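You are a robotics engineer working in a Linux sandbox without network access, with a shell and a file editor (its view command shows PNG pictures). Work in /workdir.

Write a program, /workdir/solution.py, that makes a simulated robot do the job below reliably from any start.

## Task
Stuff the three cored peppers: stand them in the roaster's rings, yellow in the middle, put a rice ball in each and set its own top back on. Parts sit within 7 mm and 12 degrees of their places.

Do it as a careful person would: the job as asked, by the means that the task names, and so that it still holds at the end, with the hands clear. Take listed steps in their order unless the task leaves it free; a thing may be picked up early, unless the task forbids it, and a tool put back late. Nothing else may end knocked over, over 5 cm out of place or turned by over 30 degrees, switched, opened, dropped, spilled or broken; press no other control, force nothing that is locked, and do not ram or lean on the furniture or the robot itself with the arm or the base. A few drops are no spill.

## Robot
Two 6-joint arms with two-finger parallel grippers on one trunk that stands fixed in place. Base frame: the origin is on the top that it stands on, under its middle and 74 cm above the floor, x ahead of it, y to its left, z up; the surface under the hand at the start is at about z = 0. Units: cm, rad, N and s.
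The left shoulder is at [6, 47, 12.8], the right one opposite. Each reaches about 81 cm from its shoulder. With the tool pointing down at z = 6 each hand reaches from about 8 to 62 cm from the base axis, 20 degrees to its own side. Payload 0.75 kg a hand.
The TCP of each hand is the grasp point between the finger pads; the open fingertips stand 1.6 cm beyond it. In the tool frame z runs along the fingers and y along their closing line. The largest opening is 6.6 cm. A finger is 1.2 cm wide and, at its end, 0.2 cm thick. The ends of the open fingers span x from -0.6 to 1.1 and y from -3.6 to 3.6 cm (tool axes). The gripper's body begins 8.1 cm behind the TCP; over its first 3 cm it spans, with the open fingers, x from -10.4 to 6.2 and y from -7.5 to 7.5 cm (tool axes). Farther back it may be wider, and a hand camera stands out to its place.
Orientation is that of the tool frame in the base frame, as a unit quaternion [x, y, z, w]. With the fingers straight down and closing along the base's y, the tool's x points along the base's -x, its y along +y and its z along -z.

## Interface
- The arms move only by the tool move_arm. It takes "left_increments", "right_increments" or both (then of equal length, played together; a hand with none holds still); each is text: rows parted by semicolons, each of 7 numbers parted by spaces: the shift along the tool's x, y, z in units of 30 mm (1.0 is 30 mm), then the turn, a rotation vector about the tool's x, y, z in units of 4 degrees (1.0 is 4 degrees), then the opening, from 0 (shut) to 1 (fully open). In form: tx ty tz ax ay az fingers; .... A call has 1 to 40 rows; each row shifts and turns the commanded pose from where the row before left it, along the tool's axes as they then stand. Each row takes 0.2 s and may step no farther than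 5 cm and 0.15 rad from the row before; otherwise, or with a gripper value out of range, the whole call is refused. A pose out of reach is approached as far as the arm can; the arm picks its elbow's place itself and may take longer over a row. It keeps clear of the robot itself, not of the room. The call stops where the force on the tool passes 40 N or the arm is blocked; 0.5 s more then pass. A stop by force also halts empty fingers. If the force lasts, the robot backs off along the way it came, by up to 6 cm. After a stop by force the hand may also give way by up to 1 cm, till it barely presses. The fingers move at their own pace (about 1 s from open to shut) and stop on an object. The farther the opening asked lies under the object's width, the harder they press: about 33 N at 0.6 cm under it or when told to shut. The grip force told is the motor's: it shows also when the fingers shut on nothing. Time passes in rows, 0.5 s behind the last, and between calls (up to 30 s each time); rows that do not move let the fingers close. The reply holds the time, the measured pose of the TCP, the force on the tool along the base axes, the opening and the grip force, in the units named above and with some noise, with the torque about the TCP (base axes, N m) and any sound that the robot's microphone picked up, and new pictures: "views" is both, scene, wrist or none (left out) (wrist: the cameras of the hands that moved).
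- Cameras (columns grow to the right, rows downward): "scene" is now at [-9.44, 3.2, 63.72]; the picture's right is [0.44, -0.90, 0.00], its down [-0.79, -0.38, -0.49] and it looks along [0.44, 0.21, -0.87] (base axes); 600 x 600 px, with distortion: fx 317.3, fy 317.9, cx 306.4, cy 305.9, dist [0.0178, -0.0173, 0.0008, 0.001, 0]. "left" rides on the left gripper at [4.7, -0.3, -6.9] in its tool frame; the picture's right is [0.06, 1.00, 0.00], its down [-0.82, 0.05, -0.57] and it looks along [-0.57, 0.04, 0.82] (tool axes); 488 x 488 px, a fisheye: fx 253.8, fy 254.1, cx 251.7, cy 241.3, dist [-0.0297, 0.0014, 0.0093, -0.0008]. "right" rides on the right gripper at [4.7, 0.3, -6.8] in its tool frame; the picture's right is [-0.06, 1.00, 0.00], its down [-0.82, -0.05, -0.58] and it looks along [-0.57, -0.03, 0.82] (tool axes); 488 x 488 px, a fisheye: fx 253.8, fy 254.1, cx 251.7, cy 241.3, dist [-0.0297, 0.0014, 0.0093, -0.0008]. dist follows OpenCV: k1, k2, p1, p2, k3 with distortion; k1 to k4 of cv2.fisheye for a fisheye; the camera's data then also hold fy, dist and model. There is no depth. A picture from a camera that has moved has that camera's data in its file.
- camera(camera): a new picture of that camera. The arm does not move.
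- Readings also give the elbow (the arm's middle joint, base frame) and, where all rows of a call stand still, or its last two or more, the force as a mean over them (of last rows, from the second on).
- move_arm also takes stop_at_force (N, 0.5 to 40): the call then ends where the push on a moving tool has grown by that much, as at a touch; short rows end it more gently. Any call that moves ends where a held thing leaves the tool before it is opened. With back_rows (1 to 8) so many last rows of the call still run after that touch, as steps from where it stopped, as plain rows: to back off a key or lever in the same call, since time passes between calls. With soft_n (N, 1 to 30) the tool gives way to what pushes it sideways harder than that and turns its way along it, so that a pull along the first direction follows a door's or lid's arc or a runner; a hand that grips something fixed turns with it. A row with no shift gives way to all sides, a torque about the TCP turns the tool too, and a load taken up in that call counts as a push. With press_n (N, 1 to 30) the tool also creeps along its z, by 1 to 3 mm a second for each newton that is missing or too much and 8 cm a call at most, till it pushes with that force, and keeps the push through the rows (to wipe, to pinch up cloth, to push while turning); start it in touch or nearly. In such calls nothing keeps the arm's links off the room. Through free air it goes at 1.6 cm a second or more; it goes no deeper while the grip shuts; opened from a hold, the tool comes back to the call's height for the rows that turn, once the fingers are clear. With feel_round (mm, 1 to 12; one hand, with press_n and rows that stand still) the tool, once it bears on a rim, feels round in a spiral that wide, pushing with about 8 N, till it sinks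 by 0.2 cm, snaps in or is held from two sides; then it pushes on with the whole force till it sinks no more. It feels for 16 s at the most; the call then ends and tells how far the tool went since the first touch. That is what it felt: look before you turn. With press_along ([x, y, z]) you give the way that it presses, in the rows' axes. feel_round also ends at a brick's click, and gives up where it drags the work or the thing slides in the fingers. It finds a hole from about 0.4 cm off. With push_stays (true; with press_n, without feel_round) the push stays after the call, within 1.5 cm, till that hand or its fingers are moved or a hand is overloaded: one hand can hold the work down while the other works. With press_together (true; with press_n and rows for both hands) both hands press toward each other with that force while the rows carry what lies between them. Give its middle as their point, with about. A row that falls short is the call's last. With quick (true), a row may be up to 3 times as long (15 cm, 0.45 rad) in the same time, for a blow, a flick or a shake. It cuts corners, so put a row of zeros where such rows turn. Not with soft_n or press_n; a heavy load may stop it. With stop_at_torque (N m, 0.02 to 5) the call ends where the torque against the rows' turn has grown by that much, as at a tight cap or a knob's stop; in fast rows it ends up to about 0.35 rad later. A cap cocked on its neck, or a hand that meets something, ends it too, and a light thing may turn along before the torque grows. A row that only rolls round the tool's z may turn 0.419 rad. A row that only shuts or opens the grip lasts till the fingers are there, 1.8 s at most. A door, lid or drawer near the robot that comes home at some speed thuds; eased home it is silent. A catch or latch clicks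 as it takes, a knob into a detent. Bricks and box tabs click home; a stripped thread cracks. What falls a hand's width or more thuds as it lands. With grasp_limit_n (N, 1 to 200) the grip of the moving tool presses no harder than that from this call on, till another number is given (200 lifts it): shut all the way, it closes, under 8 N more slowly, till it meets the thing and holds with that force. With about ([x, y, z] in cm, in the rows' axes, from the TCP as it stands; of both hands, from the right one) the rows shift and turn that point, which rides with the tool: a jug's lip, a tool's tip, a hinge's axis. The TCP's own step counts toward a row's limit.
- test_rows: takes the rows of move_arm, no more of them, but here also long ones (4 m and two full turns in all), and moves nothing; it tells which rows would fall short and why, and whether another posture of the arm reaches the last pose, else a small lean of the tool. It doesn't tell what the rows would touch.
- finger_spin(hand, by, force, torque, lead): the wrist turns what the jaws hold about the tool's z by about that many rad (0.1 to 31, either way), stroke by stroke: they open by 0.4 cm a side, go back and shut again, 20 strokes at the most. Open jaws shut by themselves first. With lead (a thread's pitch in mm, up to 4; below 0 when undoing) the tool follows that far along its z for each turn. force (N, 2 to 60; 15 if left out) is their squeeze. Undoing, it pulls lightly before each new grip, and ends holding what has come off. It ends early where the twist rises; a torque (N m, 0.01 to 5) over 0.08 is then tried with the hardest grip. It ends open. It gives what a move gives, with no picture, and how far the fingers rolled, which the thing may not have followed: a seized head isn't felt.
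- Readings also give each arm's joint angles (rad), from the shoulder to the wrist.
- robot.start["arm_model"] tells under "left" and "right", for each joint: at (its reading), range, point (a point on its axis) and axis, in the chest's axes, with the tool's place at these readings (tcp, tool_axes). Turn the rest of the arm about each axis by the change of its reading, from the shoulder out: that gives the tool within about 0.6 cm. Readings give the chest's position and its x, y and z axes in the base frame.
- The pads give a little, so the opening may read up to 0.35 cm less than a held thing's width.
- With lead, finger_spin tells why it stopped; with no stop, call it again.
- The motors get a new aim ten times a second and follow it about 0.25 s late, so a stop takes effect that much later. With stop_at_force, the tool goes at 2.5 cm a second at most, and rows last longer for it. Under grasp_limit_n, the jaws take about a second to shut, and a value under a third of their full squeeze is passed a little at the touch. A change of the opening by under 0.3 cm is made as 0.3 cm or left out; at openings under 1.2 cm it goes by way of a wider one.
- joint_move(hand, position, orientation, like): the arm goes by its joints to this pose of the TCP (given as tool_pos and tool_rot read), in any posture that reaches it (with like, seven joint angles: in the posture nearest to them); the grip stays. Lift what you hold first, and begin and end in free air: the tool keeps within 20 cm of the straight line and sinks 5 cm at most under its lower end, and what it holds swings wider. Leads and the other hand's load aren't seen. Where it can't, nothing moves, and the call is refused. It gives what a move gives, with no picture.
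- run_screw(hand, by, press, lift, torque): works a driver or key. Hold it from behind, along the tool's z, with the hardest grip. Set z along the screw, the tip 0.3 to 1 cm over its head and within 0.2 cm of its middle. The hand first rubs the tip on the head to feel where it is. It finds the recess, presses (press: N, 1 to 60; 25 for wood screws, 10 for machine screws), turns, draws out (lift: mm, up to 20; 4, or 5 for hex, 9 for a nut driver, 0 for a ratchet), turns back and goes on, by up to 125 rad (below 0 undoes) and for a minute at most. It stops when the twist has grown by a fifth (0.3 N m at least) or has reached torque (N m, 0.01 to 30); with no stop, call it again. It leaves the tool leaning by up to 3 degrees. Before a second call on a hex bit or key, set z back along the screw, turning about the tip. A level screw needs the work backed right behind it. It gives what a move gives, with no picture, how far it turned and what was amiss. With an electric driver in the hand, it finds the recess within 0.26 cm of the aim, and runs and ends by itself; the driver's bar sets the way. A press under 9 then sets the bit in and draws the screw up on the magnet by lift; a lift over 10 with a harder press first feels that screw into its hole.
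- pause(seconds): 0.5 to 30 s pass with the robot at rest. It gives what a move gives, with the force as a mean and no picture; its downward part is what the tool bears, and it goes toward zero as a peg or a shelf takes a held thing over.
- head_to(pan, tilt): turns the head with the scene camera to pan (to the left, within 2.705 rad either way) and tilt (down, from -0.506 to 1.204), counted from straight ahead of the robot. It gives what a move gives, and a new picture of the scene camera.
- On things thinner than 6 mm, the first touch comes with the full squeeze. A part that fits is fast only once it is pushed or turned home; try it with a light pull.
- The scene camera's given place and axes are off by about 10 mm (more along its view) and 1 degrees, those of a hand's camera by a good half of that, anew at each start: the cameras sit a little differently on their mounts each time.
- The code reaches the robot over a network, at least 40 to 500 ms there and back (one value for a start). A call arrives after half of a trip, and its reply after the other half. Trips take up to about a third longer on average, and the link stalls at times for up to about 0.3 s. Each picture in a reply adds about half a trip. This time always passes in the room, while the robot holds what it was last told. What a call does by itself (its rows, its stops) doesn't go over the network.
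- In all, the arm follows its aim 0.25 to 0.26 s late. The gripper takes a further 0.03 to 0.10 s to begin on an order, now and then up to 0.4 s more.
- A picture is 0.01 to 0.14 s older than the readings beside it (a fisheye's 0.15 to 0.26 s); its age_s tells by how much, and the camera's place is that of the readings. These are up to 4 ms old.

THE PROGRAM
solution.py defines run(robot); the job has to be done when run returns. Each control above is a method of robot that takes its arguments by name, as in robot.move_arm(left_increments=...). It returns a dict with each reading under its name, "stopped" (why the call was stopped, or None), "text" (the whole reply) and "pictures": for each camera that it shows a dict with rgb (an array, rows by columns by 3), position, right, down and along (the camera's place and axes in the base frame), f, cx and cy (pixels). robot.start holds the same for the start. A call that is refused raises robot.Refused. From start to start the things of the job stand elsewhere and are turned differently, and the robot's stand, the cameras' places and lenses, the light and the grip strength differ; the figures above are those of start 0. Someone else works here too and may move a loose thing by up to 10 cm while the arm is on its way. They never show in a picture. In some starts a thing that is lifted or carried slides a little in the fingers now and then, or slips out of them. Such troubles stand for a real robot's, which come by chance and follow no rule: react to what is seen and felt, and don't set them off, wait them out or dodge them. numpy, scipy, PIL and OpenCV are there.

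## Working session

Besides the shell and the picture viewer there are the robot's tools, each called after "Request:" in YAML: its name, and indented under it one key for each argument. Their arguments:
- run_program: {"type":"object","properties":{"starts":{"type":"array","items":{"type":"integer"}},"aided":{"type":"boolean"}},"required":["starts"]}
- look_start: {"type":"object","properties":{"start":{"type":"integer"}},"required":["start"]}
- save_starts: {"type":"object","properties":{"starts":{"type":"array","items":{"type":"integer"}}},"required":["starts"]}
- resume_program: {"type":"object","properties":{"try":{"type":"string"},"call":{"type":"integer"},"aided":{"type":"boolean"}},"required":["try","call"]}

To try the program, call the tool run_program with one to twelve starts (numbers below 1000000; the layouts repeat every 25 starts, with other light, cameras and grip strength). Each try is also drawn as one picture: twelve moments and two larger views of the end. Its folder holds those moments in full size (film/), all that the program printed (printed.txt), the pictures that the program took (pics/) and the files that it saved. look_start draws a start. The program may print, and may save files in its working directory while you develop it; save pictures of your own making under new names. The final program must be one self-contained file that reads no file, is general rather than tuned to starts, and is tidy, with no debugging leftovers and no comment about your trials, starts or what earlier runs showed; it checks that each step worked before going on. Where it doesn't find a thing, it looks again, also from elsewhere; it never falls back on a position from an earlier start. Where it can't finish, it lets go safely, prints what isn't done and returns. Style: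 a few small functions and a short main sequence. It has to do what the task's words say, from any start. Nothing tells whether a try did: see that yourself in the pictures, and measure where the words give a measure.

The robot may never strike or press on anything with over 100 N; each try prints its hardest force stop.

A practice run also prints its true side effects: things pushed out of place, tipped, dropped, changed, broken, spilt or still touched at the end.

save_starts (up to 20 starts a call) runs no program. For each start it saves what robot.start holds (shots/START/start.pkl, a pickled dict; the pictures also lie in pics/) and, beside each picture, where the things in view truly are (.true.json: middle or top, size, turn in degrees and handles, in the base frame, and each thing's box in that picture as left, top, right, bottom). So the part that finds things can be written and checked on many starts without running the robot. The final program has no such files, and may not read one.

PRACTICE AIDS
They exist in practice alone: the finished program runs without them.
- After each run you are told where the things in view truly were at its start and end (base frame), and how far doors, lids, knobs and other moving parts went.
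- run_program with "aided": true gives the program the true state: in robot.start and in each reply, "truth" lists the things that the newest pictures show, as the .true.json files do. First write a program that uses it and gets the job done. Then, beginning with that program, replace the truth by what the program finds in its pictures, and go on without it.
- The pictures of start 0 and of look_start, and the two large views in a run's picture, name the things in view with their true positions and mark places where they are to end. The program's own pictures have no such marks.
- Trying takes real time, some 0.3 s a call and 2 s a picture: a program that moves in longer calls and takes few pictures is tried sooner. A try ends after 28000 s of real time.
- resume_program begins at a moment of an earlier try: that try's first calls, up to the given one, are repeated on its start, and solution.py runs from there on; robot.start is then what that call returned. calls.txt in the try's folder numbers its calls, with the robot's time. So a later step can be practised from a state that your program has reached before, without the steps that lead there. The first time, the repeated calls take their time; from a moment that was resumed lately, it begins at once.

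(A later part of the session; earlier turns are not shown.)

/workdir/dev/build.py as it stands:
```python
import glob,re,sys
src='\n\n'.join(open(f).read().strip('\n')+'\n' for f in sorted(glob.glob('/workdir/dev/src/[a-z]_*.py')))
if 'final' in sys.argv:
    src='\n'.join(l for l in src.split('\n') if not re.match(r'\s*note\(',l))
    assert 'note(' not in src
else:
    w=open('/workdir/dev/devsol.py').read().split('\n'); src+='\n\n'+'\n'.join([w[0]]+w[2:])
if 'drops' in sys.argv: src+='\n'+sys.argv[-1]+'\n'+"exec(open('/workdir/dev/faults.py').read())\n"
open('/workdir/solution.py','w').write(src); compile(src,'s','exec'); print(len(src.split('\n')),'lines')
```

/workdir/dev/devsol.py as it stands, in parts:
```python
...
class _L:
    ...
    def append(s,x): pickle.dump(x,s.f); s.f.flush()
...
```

View /workdir/dev/t.png

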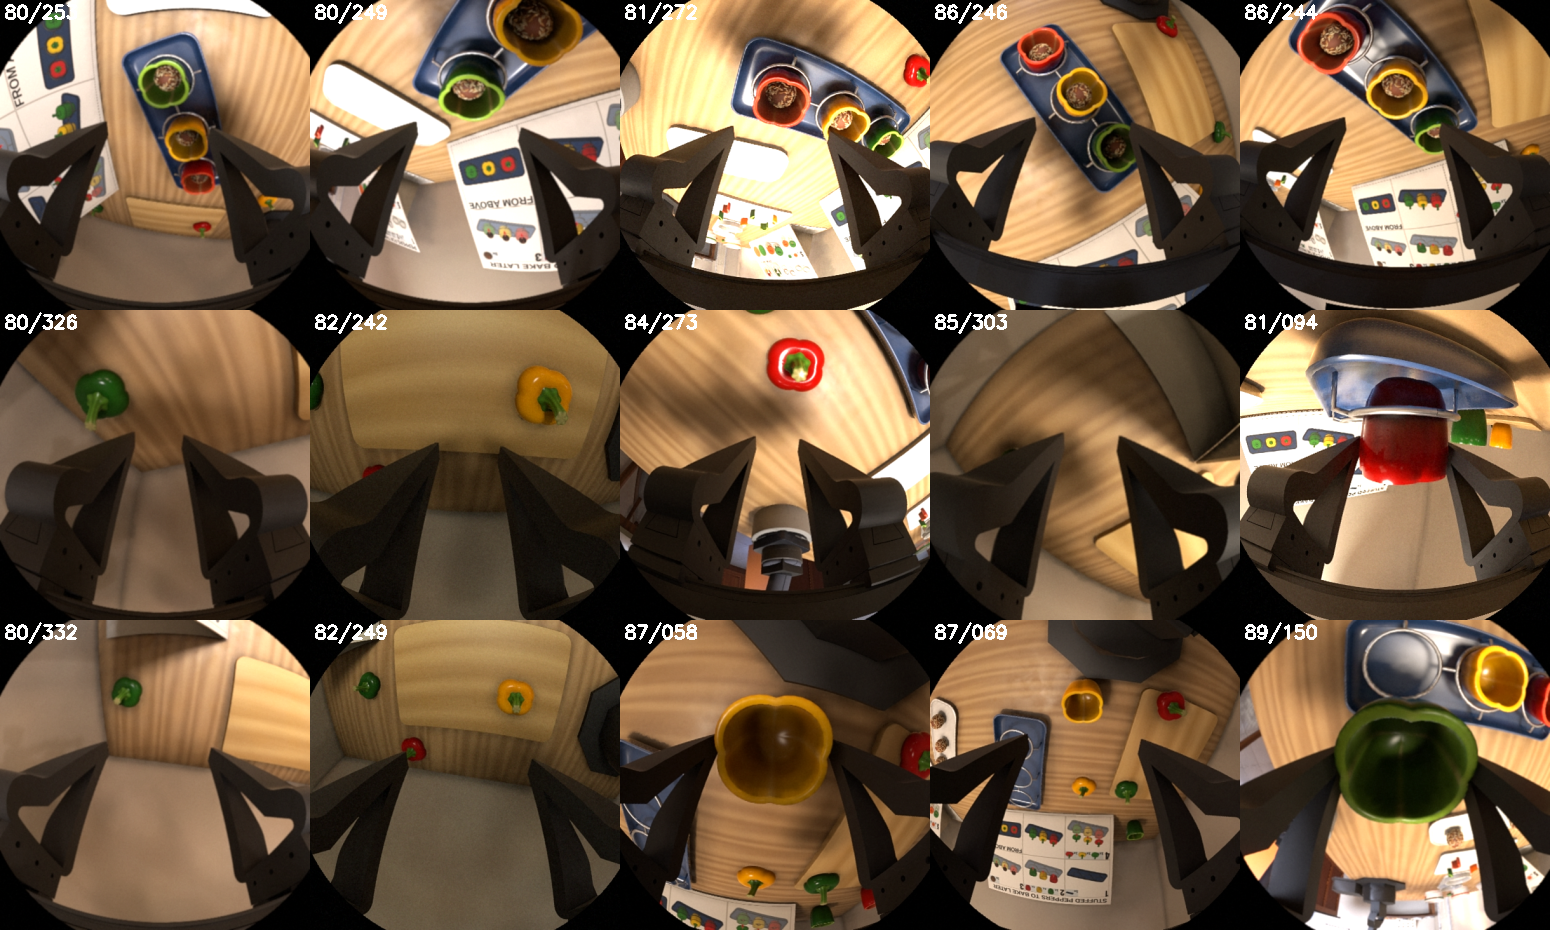

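Request:
run_program:
  starts: [63,66]

```text
start 63: the program ran to its end; ended at 778 s after 312 calls; force stops 0; side effects: none; picture: runs/024_start63/film.png
truly, at the start (base frame, cm): pepper roaster middle [31.2, 16.2, 1.6], turned -89.0 degrees; cored red pepper middle [51.5, 44.8, 2.8], turned -97.0 degrees; rice ball middle [14.3, -10.7, 2.3], turned -77.0 degrees; red pepper top middle [18.2, 33.6, 2.7], turned 87.0 degrees; cored yellow pepper middle [10.9, 17.3, 2.8], turned 153.0 degrees; rice ball middle [20.8, -8.1, 2.3], turned -7.0 degrees; yellow pepper top middle [33.8, 37.9, 3.0], turned 179.0 degrees; cored green pepper middle [25.9, 56.8, 2.8], turned 133.0 degrees; rice ball middle [27.9, -7.4, 2.3], turned 63.0 degrees; green pepper top middle [43.1, 25.5, 2.0], turned 39.0 degrees; oblong plate middle [21.0, -8.6, 0.6], turned -77.0 degrees; bamboo chopping board middle [32.8, 42.1, 0.5], turned -90.0 degrees; green pepper wedge middle [32.4, -25.6, 2.3], turned 110.0 degrees; red pepper wedge middle [25.0, -25.8, 2.3], turned -110.0 degrees; leaflet middle [58.2, 13.9, 13.3], turned -90.0 degrees; yellow pepper wedge middle [39.9, -25.8, 2.3], turned -65.0 degrees
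truly, at the end (base frame, cm): pepper roaster middle [31.2, 16.2, 1.6], turned -89.0 degrees; cored red pepper middle [31.2, 8.1, 3.2], turned -179.0 degrees; red pepper top middle [31.3, 8.2, 7.9], turned 92.0 degrees; cored yellow pepper middle [31.2, 16.4, 3.2], turned -180.0 degrees; yellow pepper top middle [31.1, 16.2, 7.9], turned 179.0 degrees; cored green pepper middle [31.2, 24.5, 3.2], turned 90.0 degrees; green pepper top middle [31.1, 24.4, 7.9], turned 0.0 degrees; bamboo chopping board middle [32.8, 42.1, 0.5], turned -90.0 degrees; orange pepper wedge middle [32.2, -33.6, 2.3], turned 70.0 degrees; green pepper wedge middle [24.7, -33.4, 2.3], turned -75.0 degrees; green pepper wedge middle [40.1, -33.2, 2.3], turned -120.0 degrees; leaflet middle [58.2, 13.9, 13.3], turned -90.0 degrees; freezer caddy middle [30.8, -52.1, 1.1], turned -90.0 degrees; small white chopping board middle [32.3, -29.6, 0.5], turned -90.0 degrees; green pepper wedge middle [32.4, -25.6, 2.3], turned 110.0 degrees; red pepper wedge middle [25.0, -25.8, 2.3], turned -110.0 degrees
Done.

start 66: the program ran to its end; ended at 824 s after 330 calls; force stops 0; side effects: none; picture: runs/024_start66/film.png
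truly, at the start (base frame, cm): pepper roaster middle [15.6, 19.6, 1.6], turned 16.0 degrees; cored red pepper middle [40.0, 30.9, 2.8], turned -74.0 degrees; rice ball middle [20.5, -0.5, 2.3], turned -80.0 degrees; red pepper top middle [16.3, 56.9, 2.5], turned 74.0 degrees; cored yellow pepper middle [35.9, 16.6, 2.8], turned 161.0 degrees; rice ball middle [27.2, 1.7, 2.3], turned -10.0 degrees; yellow pepper top middle [22.2, 44.4, 3.0], turned 129.0 degrees; cored green pepper middle [7.9, 62.2, 2.8], turned -156.0 degrees; rice ball middle [34.3, 2.0, 2.3], turned 60.0 degrees; green pepper top middle [41.0, 54.7, 3.0], turned 86.0 degrees; leaflet middle [58.2, -42.1, 13.3], turned -90.0 degrees; freezer caddy middle [30.8, -42.1, 1.1], turned -90.0 degrees; mixed pepper tub middle [38.3, -60.6, 2.7], turned -90.0 degrees; bamboo chopping board middle [31.9, 50.7, 0.5], turned -94.0 degrees; green pepper tub middle [24.8, -60.6, 2.7], turned -90.0 degrees; green pepper wedge middle [40.1, -23.2, 2.3], turned -120.0 degrees
truly, at the end (base frame, cm): pepper roaster middle [15.6, 19.6, 1.6], turned 16.0 degrees; cored red pepper middle [23.6, 21.9, 3.2], turned -72.0 degrees; red pepper top middle [23.6, 22.0, 7.9], turned -71.0 degrees; cored yellow pepper middle [15.4, 20.0, 3.2], turned 108.0 degrees; yellow pepper top middle [15.3, 20.0, 7.9], turned 16.0 degrees; cored green pepper middle [7.8, 17.5, 3.2], turned -163.0 degrees; green pepper top middle [7.8, 17.5, 7.9], turned 16.0 degrees; leaflet middle [57.4, 22.0, 13.3], turned -91.0 degrees; freezer caddy middle [30.8, -42.1, 1.1], turned -90.0 degrees; bamboo chopping board middle [31.9, 50.7, 0.5], turned -94.0 degrees; orange pepper wedge middle [32.3, -23.6, 2.3], turned 70.0 degrees;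 green pepper wedge middle [24.8, -23.4, 2.3], turned -75.0 degrees; mixed pepper tub middle [38.3, -60.6, 2.7], turned -90.0 degrees; green pepper wedge middle [40.1, -23.2, 2.3], turned -120.0 degrees; green pepper tub middle [24.8, -60.6, 2.7], turned -90.0 degrees; leaflet middle [58.2, -42.1, 13.3], turned -90.0 degrees
Done.
```

```bash
cd /workdir/runs; python - <<'EOF'
import glob,cv2,numpy as np
F=[f for f in sorted(glob.glob('023_start81/pics/*_left.png')) if 190<=int(f[-12:-9])<=250]
T=[]
for f in F[::2][:12]:
    im=cv2.resize(cv2.imread(f),(250,250),interpolation=cv2.INTER_AREA); cv2.putText(im,f[-12:-9],(4,18),0,.6,(255,255,255),2); T.append(im)
T+=[T[0]*0]*(12-len(T))
cv2.imwrite('/workdir/dev/t.png',np.vstack([np.hstack(T[i:i+4]) for i in (0,4,8)]))
EOF
```

```text
(no output)
```

View /workdir/dev/t.png

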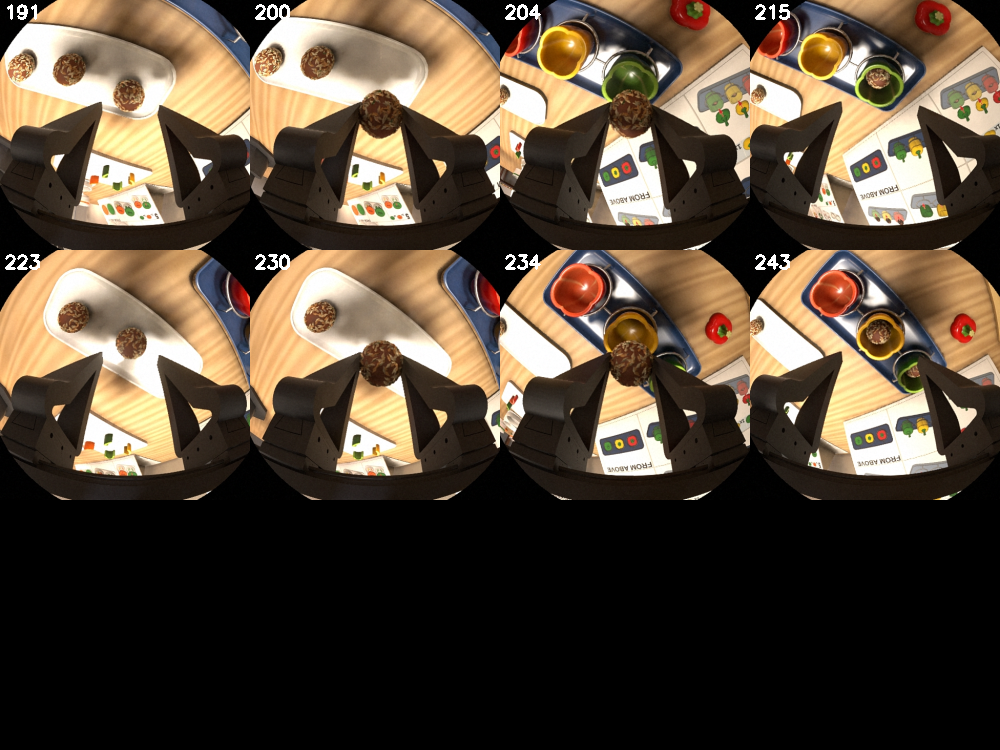

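Request:
run_program:
  starts: [90,91,92,93,94,95,96,97,98,99]

```text
start 90: the program ran to its end; ended at 792 s after 301 calls; force stops 0; side effects: none; picture: runs/025_start90/film.png
truly, at the start (base frame, cm): pepper roaster middle [33.3, 13.8, 1.6], turned 16.0 degrees; cored red pepper middle [58.2, 48.9, 2.8], turned 31.0 degrees; rice ball middle [29.3, -7.2, 2.3], turned -79.0 degrees; red pepper top middle [20.0, 56.2, 2.0], turned -28.0 degrees; cored yellow pepper middle [36.5, 39.5, 3.8], turned 12.0 degrees; rice ball middle [35.9, -4.8, 2.3], turned -9.0 degrees; yellow pepper top middle [37.4, 49.5, 3.0], turned 167.0 degrees; cored green pepper middle [23.4, 32.7, 2.8], turned 21.0 degrees; rice ball middle [43.0, -4.4, 2.3], turned 61.0 degrees; green pepper top middle [28.1, 45.1, 3.0], turned -166.0 degrees; oblong plate middle [36.0, -5.3, 0.6], turned -79.0 degrees; red pepper wedge middle [30.0, -20.8, 2.3], turned -110.0 degrees; green pepper wedge middle [37.4, -20.6, 2.3], turned 110.0 degrees; bamboo chopping board middle [37.8, 47.1, 0.5], turned -90.0 degrees; yellow pepper wedge middle [44.9, -20.8, 2.3], turned -65.0 degrees; small white chopping board middle [37.3, -24.6, 0.5], turned -90.0 degrees
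truly, at the end (base frame, cm): pepper roaster middle [33.3, 13.8, 1.6], turned 16.0 degrees; cored red pepper middle [41.3, 16.0, 3.2], turned -73.0 degrees; red pepper top middle [41.3, 16.0, 7.9], turned 17.0 degrees; cored yellow pepper middle [33.3, 14.1, 3.2], turned -75.0 degrees; yellow pepper top middle [33.4, 14.0, 7.9], turned 103.0 degrees; cored green pepper middle [25.6, 11.6, 3.2], turned 16.0 degrees; green pepper top middle [25.4, 11.8, 7.9], turned -162.0 degrees; freezer caddy middle [35.8, -47.1, 1.1], turned -90.0 degrees; bamboo chopping board middle [37.8, 47.1, 0.5], turned -90.0 degrees; leaflet middle [63.0, 19.4, 13.3], turned -89.0 degrees; green pepper wedge middle [29.7, -28.4, 2.3], turned -75.0 degrees; orange pepper wedge middle [37.3, -28.6, 2.3], turned 70.0 degrees; green pepper wedge middle [45.1, -28.2, 2.3], turned -120.0 degrees; small white chopping board middle [37.3, -24.6, 0.5], turned -90.0 degrees; red pepper wedge middle [30.0, -20.8, 2.3], turned -110.0 degrees; green pepper wedge middle [37.4, -20.6, 2.3], turned 110.0 degrees
Done.

start 91: the program ran to its end; ended at 943 s after 500 calls; force stops 0; side effects: none; picture: runs/025_start91/film.png
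truly, at the start (base frame, cm): pepper roaster middle [15.6, 19.6, 1.6], turned 16.0 degrees; cored red pepper middle [40.1, 30.9, 2.8], turned -74.0 degrees; rice ball middle [20.5, -0.5, 2.3], turned -80.0 degrees; red pepper top middle [16.4, 56.9, 2.5], turned 74.0 degrees; cored yellow pepper middle [35.9, 16.6, 2.8], turned 161.0 degrees; rice ball middle [27.2, 1.7, 2.3], turned -10.0 degrees; yellow pepper top middle [22.2, 44.4, 3.0], turned 129.0 degrees; cored green pepper middle [8.0, 62.2, 2.8], turned -156.0 degrees; rice ball middle [34.3, 2.0, 2.3], turned 60.0 degrees; green pepper top middle [41.1, 54.7, 3.0], turned 86.0 degrees; oblong plate middle [27.3, 1.2, 0.6], turned -80.0 degrees; green pepper wedge middle [32.4, -15.6, 2.3], turned 110.0 degrees; red pepper wedge middle [25.0, -15.8, 2.3], turned -110.0 degrees; bamboo chopping board middle [31.9, 50.7, 0.5], turned -94.0 degrees; yellow pepper wedge middle [39.9, -15.8, 2.3], turned -65.0 degrees; small white chopping board middle [32.3, -19.6, 0.5], turned -90.0 degrees
truly, at the end (base frame, cm): pepper roaster middle [15.6, 19.6, 1.6], turned 16.0 degrees; cored red pepper middle [23.6, 21.9, 3.2], turned -74.0 degrees; rice ball middle [20.5, -0.5, 2.3], turned -80.0 degrees; red pepper top middle [16.4, 56.9, 2.5], turned 74.0 degrees; cored yellow pepper middle [15.4, 19.5, 3.2], turned 105.0 degrees; rice ball middle [27.2, 1.7, 2.3], turned -10.0 degrees; yellow pepper top middle [22.2, 44.4, 3.0], turned 129.0 degrees; cored green pepper middle [8.0, 62.2, 2.8], turned -156.0 degrees; rice ball middle [34.3, 2.0, 2.3], turned 60.0 degrees; green pepper top middle [41.1, 54.7, 3.0], turned 86.0 degrees; leaflet middle [57.4, 21.9, 13.3], turned -91.0 degrees; freezer caddy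 middle [30.8, -42.1, 1.1], turned -90.0 degrees; bamboo chopping board middle [31.9, 50.7, 0.5], turned -94.0 degrees; orange pepper wedge middle [32.3, -23.6, 2.3], turned 70.0 degrees; green pepper wedge middle [24.7, -23.4, 2.3], turned -75.0 degrees; mixed pepper tub middle [38.3, -60.6, 2.7], turned -90.0 degrees
Looking again: no way to take the green pepper
Looking again: no way to take the green pepper
Looking again: no way to take the green pepper
Looking again: no way to take the green pepper
Looking again: no way to take the green pepper
Looking again: no way to take the green pepper
Looking again: no way to take the green pepper
Looking again: no way to take the green pepper
Looking again: no way to take the green pepper
Looking again: no way to take the green pepper
Looking again: no way to take the green pepper
Looking again: no way to take the green pepper
Looking again: no way to take the green pepper
Not done: yellow pepper: no rice ball; yellow pepper: top not on; red pepper: no rice ball; red pepper: top not on; green pepper: not in its ring; green pepper: no rice ball; green pepper: top not on

start 92: the program ran to its end; ended at 875 s after 294 calls; force stops 0; side effects: none; picture: runs/025_start92/film.png
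truly, at the start (base frame, cm): pepper roaster middle [40.3, 15.2, 1.6], turned -74.0 degrees; cored red pepper middle [65.8, 41.4, 2.8], turned -30.0 degrees; rice ball middle [21.5, -8.5, 2.3], turned -102.0 degrees; red pepper top middle [23.1, 46.5, 2.7], turned -107.0 degrees; cored yellow pepper middle [24.3, 6.8, 2.8], turned 28.0 degrees; rice ball middle [28.5, -9.0, 2.3], turned -32.0 degrees; yellow pepper top middle [18.8, 32.9, 2.0], turned 129.0 degrees; cored green pepper middle [30.4, 55.0, 2.8], turned -82.0 degrees; rice ball middle [35.1, -11.5, 2.3], turned 38.0 degrees; green pepper top middle [42.4, 46.1, 3.0], turned 172.0 degrees; oblong plate middle [28.4, -9.5, 0.6], turned -102.0 degrees; green pepper wedge middle [37.4, -25.6, 2.3], turned 110.0 degrees; red pepper wedge middle [30.0, -25.8, 2.3], turned -110.0 degrees; bamboo chopping board middle [37.8, 42.1, 0.5], turned -90.0 degrees; yellow pepper wedge middle [44.9, -25.8, 2.3], turned -65.0 degrees; small white chopping board middle [37.3, -29.6, 0.5], turned -90.0 degrees
truly, at the end (base frame, cm): pepper roaster middle [40.3, 15.2, 1.6], turned -74.0 degrees; cored red pepper middle [37.9, 23.0, 3.2], turned -163.0 degrees; red pepper top middle [37.8, 22.9, 7.9], turned -163.0 degrees; cored yellow pepper middle [40.2, 15.3, 3.2], turned 18.0 degrees; yellow pepper top middle [40.2, 15.5, 7.9], turned 106.0 degrees; cored green pepper middle [42.7, 7.4, 3.2], turned -163.0 degrees; green pepper top middle [42.8, 7.4, 7.9], turned 107.0 degrees; bamboo chopping board middle [37.8, 42.1, 0.5], turned -90.0 degrees; green pepper wedge middle [29.7, -33.4, 2.3], turned -75.0 degrees; orange pepper wedge middle [37.2, -33.6, 2.3], turned 70.0 degrees; freezer caddy middle [35.8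, -52.1, 1.1], turned -90.0 degrees; green pepper wedge middle [45.1, -33.2, 2.3], turned -120.0 degrees; small white chopping board middle [37.3, -29.6, 0.5], turned -90.0 degrees; red pepper wedge middle [30.0, -25.8, 2.3], turned -110.0 degrees; green pepper wedge middle [37.4, -25.6, 2.3], turned 110.0 degrees; leaflet middle [63.2, 13.9, 13.3], turned -90.0 degrees
Done.

start 93: the program ran to its end; ended at 937 s after 351 calls; force stops 0; side effects: none; picture: runs/025_start93/film.png
truly, at the start (base frame, cm): pepper roaster middle [31.1, 9.7, 1.6], turned 5.0 degrees; cored red pepper middle [11.5, 28.5, 2.8], turned -170.0 degrees; rice ball middle [20.3, -8.5, 2.3], turned -75.0 degrees; red pepper top middle [24.6, 38.3, 3.0], turned 129.0 degrees; cored yellow pepper middle [43.9, 56.8, 2.8], turned 9.0 degrees; rice ball middle [26.8, -5.7, 2.3], turned -5.0 degrees; yellow pepper top middle [28.2, 22.1, 2.0], turned 61.0 degrees; cored green pepper middle [28.7, 55.4, 2.8], turned 115.0 degrees; rice ball middle [33.9, -4.9, 2.3], turned 65.0 degrees; green pepper top middle [37.6, 26.4, 2.0], turned -121.0 degrees; oblong plate middle [27.0, -6.2, 0.6], turned -75.0 degrees; green pepper wedge middle [32.4, -25.6, 2.3], turned 110.0 degrees; yellow pepper wedge middle [39.9, -25.8, 2.3], turned -65.0 degrees; leaflet middle [58.2, 13.9, 13.3], turned -90.0 degrees; red pepper wedge middle [25.0, -25.8, 2.3], turned -110.0 degrees; small white chopping board middle [32.3, -29.6, 0.5], turned -90.0 degrees
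truly, at the end (base frame, cm): pepper roaster middle [31.1, 9.7, 1.6], turned 5.0 degrees; cored red pepper middle [22.6, 9.1, 3.2], turned -175.0 degrees; red pepper top middle [22.6, 9.0, 7.9], turned 100.0 degrees; cored yellow pepper middle [31.0, 10.0, 3.2], turned -85.0 degrees; yellow pepper top middle [30.9, 9.8, 7.9], turned 0.0 degrees; cored green pepper middle [39.5, 10.3, 3.2], turned 5.0 degrees; green pepper top middle [39.5, 10.2, 7.9], turned -175.0 degrees; bamboo chopping board middle [32.8, 42.1, 0.5], turned -90.0 degrees; orange pepper wedge middle [32.2, -33.6, 2.3], turned 70.0 degrees; green pepper wedge middle [24.7, -33.4, 2.3], turned -75.0 degrees; green pepper wedge middle [40.1, -33.2, 2.3], turned -120.0 degrees; freezer caddy middle [30.8, -52.1, 1.1], turned -90.0 degrees; leaflet middle [58.2, 13.9, 13.3], turned -90.0 degrees; small white chopping board middle [32.3, -29.6, 0.5], turned -90.0 degrees; green pepper wedge middle [32.4, -25.6, 2.3], turned 110.0 degrees; red pepper wedge middle [25.0, -25.8, 2.3], turned -110.0 degrees
Looking again: the yellow top is not where it was
Done.

start 94: the program ran to its end; ended at 853 s after 324 calls; force stops 0; side effects: none; picture: runs/025_start94/film.png
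truly, at the start (base frame, cm): pepper roaster middle [23.0, 21.0, 1.6], turned -122.0 degrees; cored red pepper middle [46.6, 42.6, 3.8], turned -90.0 degrees; rice ball middle [26.6, -3.4, 2.3], turned -114.0 degrees; red pepper top middle [24.5, 58.6, 2.5], turned 45.0 degrees; cored yellow pepper middle [20.2, 46.8, 2.8], turned -164.0 degrees; rice ball middle [33.4, -5.3, 2.3], turned -44.0 degrees; yellow pepper top middle [41.9, 50.6, 3.0], turned -123.0 degrees; cored green pepper middle [57.7, 54.0, 2.7], turned 109.0 degrees; rice ball middle [39.3, -9.2, 2.3], turned 26.0 degrees; green pepper top middle [41.6, 21.6, 2.0], turned -178.0 degrees; freezer caddy middle [35.8, -47.1, 1.1], turned -90.0 degrees; bamboo chopping board middle [37.8, 47.1, 0.5], turned -90.0 degrees; leaflet middle [63.2, -47.1, 13.3], turned -90.0 degrees; orange pepper wedge middle [37.3, -28.6, 2.3], turned 70.0 degrees; mixed pepper tub middle [43.3, -65.6, 2.7], turned -90.0 degrees; green pepper wedge middle [45.1, -28.2, 2.3], turned -120.0 degrees
truly, at the end (base frame, cm): pepper roaster middle [23.0, 21.0, 1.6], turned -122.0 degrees; cored red pepper middle [18.6, 13.9, 3.2], turned -123.0 degrees; red pepper top middle [18.5, 14.0, 7.9], turned -32.0 degrees; cored yellow pepper middle [22.9, 21.0, 3.2], turned 147.0 degrees; yellow pepper top middle [22.8, 20.9, 7.9], turned 147.0 degrees; cored green pepper middle [27.3, 27.7, 3.2], turned 59.0 degrees; green pepper top middle [27.3, 27.7, 7.9], turned -120.0 degrees; freezer caddy middle [35.8, -47.1, 1.1], turned -90.0 degrees; bamboo chopping board middle [37.8, 47.1, 0.5], turned -90.0 degrees; green pepper wedge middle [29.8, -28.4, 2.3], turned -75.0 degrees; orange pepper wedge middle [37.3, -28.6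, 2.3], turned 70.0 degrees; leaflet middle [63.2, 18.9, 13.3], turned -90.0 degrees; green pepper wedge middle [45.1, -28.2, 2.3], turned -120.0 degrees; small white chopping board middle [37.3, -24.6, 0.5], turned -90.0 degrees; red pepper wedge middle [30.0, -20.8, 2.3], turned -110.0 degrees; green pepper wedge middle [37.4, -20.6, 2.3], turned 110.0 degrees
Done.

start 95: the program ran to its end; ended at 763 s after 287 calls; force stops 0; side effects: none; picture: runs/025_start95/film.png
truly, at the start (base frame, cm): pepper roaster middle [35.5, 17.0, 1.6], turned -89.0 degrees; cored red pepper middle [19.3, 18.5, 2.8], turned 175.0 degrees; rice ball middle [27.8, -5.3, 2.3], turned -114.0 degrees; red pepper top middle [48.3, 49.9, 3.0], turned -37.0 degrees; cored yellow pepper middle [24.4, 27.8, 2.8], turned -148.0 degrees; rice ball middle [34.6, -7.2, 2.3], turned -44.0 degrees; yellow pepper top middle [20.8, 46.8, 2.5], turned -178.0 degrees; cored green pepper middle [27.5, 55.6, 3.2], turned -116.0 degrees; rice ball middle [40.5, -11.0, 2.3], turned 26.0 degrees; green pepper top middle [46.6, 13.4, 2.0], turned 2.0 degrees; freezer caddy middle [35.8, -52.1, 1.1], turned -90.0 degrees; orange pepper wedge middle [37.3, -33.6, 2.3], turned 70.0 degrees; green pepper wedge middle [45.1, -33.2, 2.3], turned -120.0 degrees; green pepper wedge middle [29.8, -33.4, 2.3], turned -75.0 degrees; leaflet middle [63.2, -52.1, 13.3], turned -90.0 degrees; small white chopping board middle [37.3, -29.6, 0.5], turned -90.0 degrees
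truly, at the end (base frame, cm): pepper roaster middle [35.5, 17.0, 1.6], turned -89.0 degrees; cored red pepper middle [35.3, 25.1, 3.2], turned 180.0 degrees; red pepper top middle [35.3, 25.0, 7.9], turned 3.0 degrees; cored yellow pepper middle [35.6, 17.1, 3.2], turned -178.0 degrees; yellow pepper top middle [35.6, 17.1, 7.9], turned 92.0 degrees; cored green pepper middle [35.5, 9.1, 3.2], turned -180.0 degrees; green pepper top middle [35.3, 9.1, 7.9], turned 1.0 degrees; bamboo chopping board middle [36.6, 43.1, 0.5], turned -96.0 degrees; green pepper wedge middle [29.8, -33.4, 2.3], turned -75.0 degrees; orange pepper wedge middle [37.3, -33.6, 2.3], turned 70.0 degrees; freezer caddy middle [35.8, -52.1, 1.1], turned -90.0 degrees; leaflet middle [62.9, 18.6, 13.3], turned -91.0 degrees; green pepper wedge middle [45.1, -33.2, 2.3], turned -120.0 degrees; small white chopping board middle [37.3, -29.6, 0.5], turned -90.0 degrees; red pepper wedge middle [30.0, -25.8, 2.3], turned -110.0 degrees; green pepper wedge middle [37.4, -25.6, 2.3], turned 110.0 degrees
Done.

start 96: the program ran to its end; ended at 847 s after 335 calls; force stops 0; side effects: none; picture: runs/025_start96/film.png
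truly, at the start (base frame, cm): pepper roaster middle [29.0, 15.5, 1.6], turned -98.0 degrees; cored red pepper middle [7.7, 25.6, 2.8], turned -88.0 degrees; rice ball middle [20.6, -13.7, 2.3], turned -72.0 degrees; red pepper top middle [19.0, 50.8, 2.7], turned -163.0 degrees; cored yellow pepper middle [33.7, 38.8, 3.8], turned -56.0 degrees; rice ball middle [27.0, -10.5, 2.3], turned -2.0 degrees; yellow pepper top middle [36.9, 48.1, 3.0], turned -73.0 degrees; cored green pepper middle [16.6, 22.6, 2.8], turned -122.0 degrees; rice ball middle [33.9, -9.3, 2.3], turned 68.0 degrees; green pepper top middle [41.5, 17.0, 2.0], turned -36.0 degrees; leaflet middle [58.2, -52.1, 13.3], turned -90.0 degrees; freezer caddy middle [30.8, -52.1, 1.1], turned -90.0 degrees; green pepper wedge middle [40.1, -33.2, 2.3], turned -120.0 degrees; bamboo chopping board middle [33.3, 41.5, 0.5], turned -91.0 degrees; orange pepper wedge middle [32.3, -33.6, 2.3], turned 70.0 degrees; green pepper wedge middle [24.8, -33.4, 2.3], turned -75.0 degrees
truly, at the end (base frame, cm): pepper roaster middle [29.0, 16.0, 1.6], turned -98.0 degrees; cored red pepper middle [30.1, 24.2, 3.2], turned -9.0 degrees; red pepper top middle [30.0, 24.3, 7.9], turned 83.0 degrees; cored yellow pepper middle [29.0, 16.0, 3.2], turned -100.0 degrees; yellow pepper top middle [29.0, 16.1, 7.9], turned -99.0 degrees; cored green pepper middle [27.9, 7.7, 3.2], turned -101.0 degrees; green pepper top middle [27.8, 7.7, 7.9], turned -7.0 degrees; bamboo chopping board middle [33.3, 41.5, 0.5], turned -91.0 degrees; orange pepper wedge middle [32.3, -33.6, 2.3], turned 70.0 degrees; green pepper wedge middle [24.8, -33.4, 2.3], turned -75.0 degrees; green pepper wedge middle [40.1, -33.2,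 2.3], turned -120.0 degrees; leaflet middle [58.5, 15.7, 13.3], turned -90.0 degrees; freezer caddy middle [30.8, -52.1, 1.1], turned -90.0 degrees; small white chopping board middle [32.3, -29.6, 0.5], turned -90.0 degrees; green pepper wedge middle [32.4, -25.6, 2.3], turned 110.0 degrees; red pepper wedge middle [25.0, -25.8, 2.3], turned -110.0 degrees
Looking again: the hand is up against something
Looking again: the arm stopped: stopped in row 3 (left hand): the held thing left the tool; the commanded pose is now the measured one
Done.

start 97: the program ran to its end; ended at 781 s after 314 calls; force stops 0; side effects: none; picture: runs/025_start97/film.png
truly, at the start (base frame, cm): pepper roaster middle [34.4, 15.9, 1.6], turned 90.0 degrees; cored red pepper middle [23.1, 38.1, 3.8], turned -74.0 degrees; rice ball middle [27.8, -9.0, 2.3], turned -85.0 degrees; red pepper top middle [43.0, 38.0, 3.0], turned -1.0 degrees; cored yellow pepper middle [10.5, 19.3, 2.8], turned 67.0 degrees; rice ball middle [34.7, -7.3, 2.3], turned -15.0 degrees; yellow pepper top middle [14.5, 32.7, 2.0], turned 16.0 degrees; cored green pepper middle [24.7, 56.1, 2.8], turned 44.0 degrees; rice ball middle [41.8, -7.7, 2.3], turned 55.0 degrees; green pepper top middle [53.4, 45.6, 2.0], turned -21.0 degrees; oblong plate middle [34.7, -7.8, 0.6], turned -85.0 degrees; green pepper wedge middle [32.4, -25.6, 2.3], turned 110.0 degrees; red pepper wedge middle [25.0, -25.8, 2.3], turned -110.0 degrees; bamboo chopping board middle [32.8, 42.1, 0.5], turned -90.0 degrees; yellow pepper wedge middle [39.9, -25.8, 2.3], turned -65.0 degrees; small white chopping board middle [32.3, -29.6, 0.5], turned -90.0 degrees
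truly, at the end (base frame, cm): pepper roaster middle [34.4, 15.9, 1.6], turned 90.0 degrees; cored red pepper middle [34.4, 7.7, 3.2], turned -90.0 degrees; red pepper top middle [34.4, 7.6, 7.9], turned 1.0 degrees; cored yellow pepper middle [34.2, 16.1, 3.2], turned 88.0 degrees; yellow pepper top middle [34.3, 16.2, 7.9], turned -3.0 degrees; cored green pepper middle [34.2, 24.1, 3.2], turned -1.0 degrees; green pepper top middle [34.3, 24.2, 7.9], turned -90.0 degrees; bamboo chopping board middle [32.8, 42.1, 0.5], turned -90.0 degrees; orange pepper wedge middle [32.2, -33.6, 2.3], turned 70.0 degrees; green pepper wedge middle [24.7, -33.4, 2.3], turned -75.0 degrees; green pepper wedge middle [40.1, -33.2, 2.3], turned -120.0 degrees; freezer caddy middle [30.8, -52.1, 1.1], turned -90.0 degrees; leaflet middle [58.2, 13.9, 13.3], turned -90.0 degrees; small white chopping board middle [32.3, -29.6, 0.5], turned -90.0 degrees; green pepper wedge middle [32.4, -25.6, 2.3], turned 110.0 degrees; red pepper wedge middle [25.0, -25.8, 2.3], turned -110.0 degrees
Looking again: the red pepper is not where it was
Done.

start 98: the program ran to its end; ended at 897 s after 335 calls; force stops 0; side effects: none; picture: runs/025_start98/film.png
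truly, at the start (base frame, cm): pepper roaster middle [16.2, 22.5, 1.6], turned -175.0 degrees; cored red pepper middle [6.7, 30.5, 2.8], turned -5.0 degrees; rice ball middle [20.5, -13.7, 2.3], turned -55.0 degrees; red pepper top middle [30.0, 38.7, 3.0], turned 53.0 degrees; cored yellow pepper middle [32.0, 47.8, 3.8], turned 134.0 degrees; rice ball middle [25.7, -8.8, 2.3], turned 15.0 degrees; yellow pepper top middle [57.8, 43.7, 2.0], turned -43.0 degrees; cored green pepper middle [43.3, 56.2, 2.8], turned -159.0 degrees; rice ball middle [31.9, -5.5, 2.3], turned 85.0 degrees; green pepper top middle [35.4, 25.2, 2.0], turned -104.0 degrees; leaflet middle [58.2, -52.1, 13.3], turned -90.0 degrees; freezer caddy middle [30.8, -52.1, 1.1], turned -90.0 degrees; green pepper wedge middle [40.1, -33.2, 2.3], turned -120.0 degrees; orange pepper wedge middle [32.3, -33.6, 2.3], turned 70.0 degrees; bamboo chopping board middle [32.8, 42.1, 0.5], turned -90.0 degrees; green pepper wedge middle [24.8, -33.4, 2.3], turned -75.0 degrees
truly, at the end (base frame, cm): pepper roaster middle [16.1, 22.6, 1.6], turned -175.0 degrees; cored red pepper middle [8.1, 22.1, 3.2], turned 5.0 degrees; red pepper top middle [8.1, 21.9, 7.9], turned 8.0 degrees; cored yellow pepper middle [15.8, 22.5, 3.2], turned 94.0 degrees; yellow pepper top middle [15.7, 22.5, 7.9], turned 3.0 degrees; cored green pepper middle [24.1, 23.3, 3.2], turned -173.0 degrees; green pepper top middle [24.4, 23.3, 7.9], turned -171.0 degrees; bamboo chopping board middle [32.8, 42.1, 0.5], turned -90.0 degrees; orange pepper wedge middle [32.3, -33.6, 2.3], turned 70.0 degrees; green pepper wedge middle [24.8, -33.4, 2.3], turned -75.0 degrees; green pepper wedge middle [40.1, -33.2, 2.3],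 turned -120.0 degrees; freezer caddy middle [30.8, -52.1, 1.1], turned -90.0 degrees; small white chopping board middle [32.3, -29.6, 0.5], turned -90.0 degrees; green pepper wedge middle [32.4, -25.6, 2.3], turned 110.0 degrees; red pepper wedge middle [25.0, -25.8, 2.3], turned -110.0 degrees; yellow pepper wedge middle [39.9, -25.8, 2.3], turned -65.0 degrees
Done.

start 99: the program ran to its end; ended at 819 s after 334 calls; force stops 0; side effects: none; picture: runs/025_start99/film.png
truly, at the start (base frame, cm): pepper roaster middle [31.5, 15.9, 1.6], turned -89.0 degrees; cored red pepper middle [14.4, 27.2, 2.8], turned -179.0 degrees; rice ball middle [19.3, -7.7, 2.3], turned -112.0 degrees; red pepper top middle [25.0, 52.9, 3.0], turned 158.0 degrees; cored yellow pepper middle [1.6, 28.9, 2.8], turned 43.0 degrees; rice ball middle [26.2, -9.4, 2.3], turned -42.0 degrees; yellow pepper top middle [36.8, 50.7, 3.0], turned 0.0 degrees; cored green pepper middle [43.0, 22.8, 2.8], turned 113.0 degrees; rice ball middle [32.3, -12.9, 2.3], turned 28.0 degrees; green pepper top middle [38.4, 39.2, 3.0], turned -159.0 degrees; leaflet middle [58.2, -52.1, 13.3], turned -90.0 degrees; freezer caddy middle [30.8, -52.1, 1.1], turned -90.0 degrees; green pepper wedge middle [40.1, -33.2, 2.3], turned -120.0 degrees; orange pepper wedge middle [32.3, -33.6, 2.3], turned 70.0 degrees; green pepper wedge middle [24.8, -33.4, 2.3], turned -75.0 degrees; small white chopping board middle [32.3, -29.6, 0.5], turned -90.0 degrees
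truly, at the end (base frame, cm): pepper roaster middle [31.4, 15.9, 1.6], turned -89.0 degrees; cored red pepper middle [31.2, 24.2, 3.2], turned -177.0 degrees; red pepper top middle [31.2, 24.3, 7.9], turned -179.0 degrees; cored yellow pepper middle [31.2, 16.0, 3.2], turned 90.0 degrees; yellow pepper top middle [31.1, 15.9, 7.9], turned -1.0 degrees; cored green pepper middle [31.6, 7.6, 3.2], turned 91.0 degrees; green pepper top middle [31.6, 7.7, 7.9], turned -180.0 degrees; orange pepper wedge middle [32.3, -33.6, 2.3], turned 70.0 degrees; bamboo chopping board middle [36.8, 46.1, 0.5], turned -90.0 degrees; green pepper wedge middle [24.8, -33.4, 2.3], turned -75.0 degrees; green pepper wedge middle [40.1, -33.2, 2.3], turned -120.0 degrees; freezer caddy middle [30.8, -52.1, 1.1], turned -90.0 degrees; leaflet middle [58.2, 13.9, 13.3], turned -90.0 degrees; small white chopping board middle [32.3, -29.6, 0.5], turned -90.0 degrees; green pepper wedge middle [32.4, -25.6, 2.3], turned 110.0 degrees; red pepper wedge middle [25.0, -25.8, 2.3], turned -110.0 degrees
Looking again: the hand does not get to the rice ball
Done.
```

```bash
cd /workdir/dev; python build.py; cat u9.py; cat t7.py
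```

```text
1812 lines
from rd import *
import t7
def job_at(run,n):
    L=log(run); l=[l for l in L if l[0] in('print','note') and l[1]<=n][-1]; st=l[3] if l[0]=='print' else l[6]; C={l[1]:l for l in L if l[0]=='call'}
    j=Job(t7.Rb); j.things=things_of(st); j.arm.calibration=Calibration(st['cal']); j.room=st['room']; j.round_views=[view_at(L,k,st) for k in pics(L)[:13]]
    j.held=None if st['held'] is None else j.things[st['held']]; j.grip=st['grip']; j.arm.reply=[C[k][4] for k in C if k<=n and 'left_grip_width' in C[k][4]][-1]
    return j,L,C
if __name__=='__main__':
    j,L,C=job_at('014_start16',110); t=j.get('pepper','green'); print(t.pose[:3],-j.room[0][10,3],[ (l[1],round(l[4],1)) for l in L if l[0]=='note' and l[2]=='cost' and 100<l[1]<=110])
    print([ [C[k][4][x] for x in C[k][4] if 'short' in x or 'reach' in x] for k in C if C[k][2]=='test_rows' and 100<k<=110])
    j,L,C=job_at('014_start19',45); print(j.grip,[s[:2,3] for s in bare_spots(j.round_views,j.space(ignoring=j.held).solids)]); print(inv([l for l in L if l[2]=='plan'][0][4]))
import lib
from lib import *
class Rb:
    start={'left_joint angles':[.4,-.27,0,1.8,0,1.6,.4],'left_grip_width':6.6}
    def test_rows(**a): return {}
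def note(tag,t,g,c=0):
    if tag=='cost': print(f' {t.colour[0]}{t.kind[0]}:{g:.1f}',end='')
    else: print(f'/{180-tilt_of(t.pose@g)/DEG:.0f}'+(f'L{np.arcsin(g[2,1])/DEG:.0f}' if t.kind=='pepper' and abs(g[2,1])>.01 else ''),end='')
lib.note=note
def simulate(j,kinds=('pepper','top')):
    c=j.arm.calibration
    for k in range(14):
        t=j.next_thing()
        if t is None: break
        j.arm.reply=Rb.start
        try: g=j.plan(t)
        except Trouble as e: print(' FAIL',e,t.middle,end=''); t.pose=j.goals(t,j.support(t))[0][0]; continue
        j.held=t; j.grip=inv(g) if t.kind!='pepper' else squared(inv(g),HOLDS[t.way]); q=c.joints(shift(z=LIFT)@t.pose@g); j.arm.reply={'left_joint angles':np.insert(q,2,0),'left_grip_width':{'pepper':5.1,'top':1.2,'ball':3.1}[t.kind]}
        goal,sup=j.choose(j.support(t)); G=goal(); print(f'>{180-tilt_of(G@inv(j.grip))/DEG:.0f}'+('' if sup else f'(rest {G[:2,3]} {tilt_of(G)/DEG:.0f})'),end='')
        try: j.space().route(q,c.joints(shift(z=LIFT)@G@inv(j.grip)))
        except Trouble: print('NOROUTE',end='')
        t.pose=G; j.held=None
        if t.kind=='ball' and sup: sup.filled=True; j.things.remove(t)
def job_of(s):
    V,T,c,S=solved(s); j=Job(Rb); j.arm.calibration=c; j.things=S; j.room=find_room(V); j.round_views=V
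    if s==16: j.get('pepper','green').pose=shift(8,62,0)
    return j
if __name__=='__main__':
  for s in map(int,sys.argv[1:] or [d.split('start')[1] for d in SURVEYS]):
    j=job_of(s); print(s,end=''); t0=time.time(); simulate(j); print(f' {time.time()-t0:.0f}s')
```

Request:
run_program:
  starts: [91,96,99]

```text
start 91: the program ran to its end; ended at 1476 s after 707 calls; force stops 0; side effects: none; picture: runs/026_start91/film.png
truly, at the start (base frame, cm): pepper roaster middle [15.6, 19.6, 1.6], turned 16.0 degrees; cored red pepper middle [40.1, 30.9, 2.8], turned -74.0 degrees; rice ball middle [20.5, -0.5, 2.3], turned -80.0 degrees; red pepper top middle [16.4, 56.9, 2.5], turned 74.0 degrees; cored yellow pepper middle [35.9, 16.6, 2.8], turned 161.0 degrees; rice ball middle [27.2, 1.7, 2.3], turned -10.0 degrees; yellow pepper top middle [22.2, 44.4, 3.0], turned 129.0 degrees; cored green pepper middle [8.0, 62.2, 2.8], turned -156.0 degrees; rice ball middle [34.3, 2.0, 2.3], turned 60.0 degrees; green pepper top middle [41.1, 54.7, 3.0], turned 86.0 degrees; oblong plate middle [27.3, 1.2, 0.6], turned -80.0 degrees; green pepper wedge middle [32.4, -15.6, 2.3], turned 110.0 degrees; red pepper wedge middle [25.0, -15.8, 2.3], turned -110.0 degrees; bamboo chopping board middle [31.9, 50.7, 0.5], turned -94.0 degrees; yellow pepper wedge middle [39.9, -15.8, 2.3], turned -65.0 degrees; small white chopping board middle [32.3, -19.6, 0.5], turned -90.0 degrees
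truly, at the end (base frame, cm): pepper roaster middle [15.6, 19.7, 1.6], turned 16.0 degrees; cored red pepper middle [23.6, 22.0, 3.2], turned -74.0 degrees; red pepper top middle [23.6, 22.1, 7.9], turned 15.0 degrees; cored yellow pepper middle [15.7, 19.4, 3.2], turned 106.0 degrees; yellow pepper top middle [15.7, 19.3, 7.9], turned 13.0 degrees; cored green pepper middle [7.8, 17.4, 3.2], turned -73.0 degrees; green pepper top middle [7.7, 17.4, 7.9], turned 19.0 degrees; leaflet middle [57.4, 21.9, 13.3], turned -91.0 degrees; freezer caddy middle [30.8, -42.1, 1.1], turned -90.0 degrees; bamboo chopping board middle [31.9, 50.7, 0.5], turned -94.0 degrees; orange pepper wedge middle [32.3, -23.6, 2.3], turned 70.0 degrees; green pepper wedge middle [24.7, -23.4, 2.3], turned -75.0 degrees; mixed pepper tub middle [38.3, -60.6, 2.7], turned -90.0 degrees; green pepper wedge middle [40.1, -23.2, 2.3], turned -120.0 degrees; green pepper tub middle [24.8, -60.6, 2.7], turned -90.0 degrees; leaflet middle [58.2, -42.1, 13.3], turned -90.0 degrees
[111] Looking again: no way to take the green pepper
[143] Looking again: no way to take the green pepper
[175] Looking again: no way to take the green pepper
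[207] Looking again: no way to take the green pepper
[239] Looking again: no way to take the green pepper
[270] Looking again: no way to take the green pepper
[301] Looking again: no way to take the green pepper
[332] Looking again: no way to take the green pepper
[363] Looking again: no way to take the green pepper
[395] Looking again: no way to take the green pepper
[426] Looking again: no way to take the green pepper
[457] Looking again: no way to take the green pepper
[707] Done.
t=1476 calls=707 cpu=87 mem=208

start 96: the program ran to its end; ended at 739 s after 292 calls; force stops 0; side effects: none; picture: runs/026_start96/film.png
truly, at the start (base frame, cm): pepper roaster middle [29.0, 15.5, 1.6], turned -98.0 degrees; cored red pepper middle [7.7, 25.6, 2.8], turned -88.0 degrees; rice ball middle [20.6, -13.7, 2.3], turned -72.0 degrees; red pepper top middle [19.0, 50.8, 2.7], turned -163.0 degrees; cored yellow pepper middle [33.7, 38.8, 3.8], turned -56.0 degrees; rice ball middle [27.0, -10.5, 2.3], turned -2.0 degrees; yellow pepper top middle [36.9, 48.1, 3.0], turned -73.0 degrees; cored green pepper middle [16.6, 22.6, 2.8], turned -122.0 degrees; rice ball middle [33.9, -9.3, 2.3], turned 68.0 degrees; green pepper top middle [41.5, 17.0, 2.0], turned -36.0 degrees; leaflet middle [58.2, -52.1, 13.3], turned -90.0 degrees; freezer caddy middle [30.8, -52.1, 1.1], turned -90.0 degrees; green pepper wedge middle [40.1, -33.2, 2.3], turned -120.0 degrees; bamboo chopping board middle [33.3, 41.5, 0.5], turned -91.0 degrees; orange pepper wedge middle [32.3, -33.6, 2.3], turned 70.0 degrees; green pepper wedge middle [24.8, -33.4, 2.3], turned -75.0 degrees
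truly, at the end (base frame, cm): pepper roaster middle [29.0, 15.5, 1.6], turned -98.0 degrees; cored red pepper middle [30.2, 23.7, 3.2], turned -8.0 degrees; red pepper top middle [30.2, 23.7, 7.9], turned 84.0 degrees; cored yellow pepper middle [29.0, 15.7, 3.2], turned -99.0 degrees; yellow pepper top middle [29.0, 15.7, 7.9], turned -97.0 degrees; cored green pepper middle [27.7, 7.7, 3.2], turned -99.0 degrees; green pepper top middle [27.8, 7.7, 7.9], turned -9.0 degrees; bamboo chopping board middle [33.3, 41.5, 0.5], turned -91.0 degrees; orange pepper wedge middle [32.3, -33.6, 2.3], turned 70.0 degrees; green pepper wedge middle [24.8, -33.4, 2.3], turned -75.0 degrees; green pepper wedge middle [40.1, -33.2, 2.3], turned -120.0 degrees; leaflet middle [58.5, 15.7, 13.3], turned -90.0 degrees; freezer caddy middle [30.8, -52.1, 1.1], turned -90.0 degrees; small white chopping board middle [32.3, -29.6, 0.5], turned -90.0 degrees; green pepper wedge middle [32.4, -25.6, 2.3], turned 110.0 degrees; red pepper wedge middle [25.0, -25.8, 2.3], turned -110.0 degrees
[292] Done.
t=739 calls=292 cpu=26 mem=208

start 99: the program ran to its end; ended at 767 s after 324 calls; force stops 0; side effects: none; picture: runs/026_start99/film.png
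truly, at the start (base frame, cm): pepper roaster middle [31.5, 15.9, 1.6], turned -89.0 degrees; cored red pepper middle [14.4, 27.2, 2.8], turned -179.0 degrees; rice ball middle [19.3, -7.7, 2.3], turned -112.0 degrees; red pepper top middle [25.0, 52.9, 3.0], turned 158.0 degrees; cored yellow pepper middle [1.6, 28.9, 2.8], turned 43.0 degrees; rice ball middle [26.2, -9.4, 2.3], turned -42.0 degrees; yellow pepper top middle [36.8, 50.7, 3.0], turned 0.0 degrees; cored green pepper middle [43.0, 22.8, 2.8], turned 113.0 degrees; rice ball middle [32.3, -12.9, 2.3], turned 28.0 degrees; green pepper top middle [38.4, 39.2, 3.0], turned -159.0 degrees; leaflet middle [58.2, -52.1, 13.3], turned -90.0 degrees; freezer caddy middle [30.8, -52.1, 1.1], turned -90.0 degrees; green pepper wedge middle [40.1, -33.2, 2.3], turned -120.0 degrees; orange pepper wedge middle [32.3, -33.6, 2.3], turned 70.0 degrees; green pepper wedge middle [24.8, -33.4, 2.3], turned -75.0 degrees; small white chopping board middle [32.3, -29.6, 0.5], turned -90.0 degrees
truly, at the end (base frame, cm): pepper roaster middle [31.5, 15.9, 1.6], turned -89.0 degrees; cored red pepper middle [31.2, 23.9, 3.2], turned -177.0 degrees; red pepper top middle [31.3, 23.9, 7.9], turned -178.0 degrees; cored yellow pepper middle [31.4, 15.9, 3.2], turned 89.0 degrees; yellow pepper top middle [31.3, 15.9, 7.9], turned -4.0 degrees; cored green pepper middle [31.6, 7.7, 3.2], turned 91.0 degrees; green pepper top middle [31.6, 7.8, 7.9], turned -179.0 degrees; orange pepper wedge middle [32.3, -33.6, 2.3], turned 70.0 degrees; bamboo chopping board middle [36.8, 46.1, 0.5], turned -90.0 degrees; green pepper wedge middle [24.8, -33.4, 2.3], turned -75.0 degrees; green pepper wedge middle [40.1, -33.2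, 2.3], turned -120.0 degrees; freezer caddy middle [30.8, -52.1, 1.1], turned -90.0 degrees; leaflet middle [58.2, 13.9, 13.3], turned -90.0 degrees; small white chopping board middle [32.3, -29.6, 0.5], turned -90.0 degrees; green pepper wedge middle [32.4, -25.6, 2.3], turned 110.0 degrees; red pepper wedge middle [25.0, -25.8, 2.3], turned -110.0 degrees
[324] Done.
t=767 calls=324 cpu=29 mem=207
```

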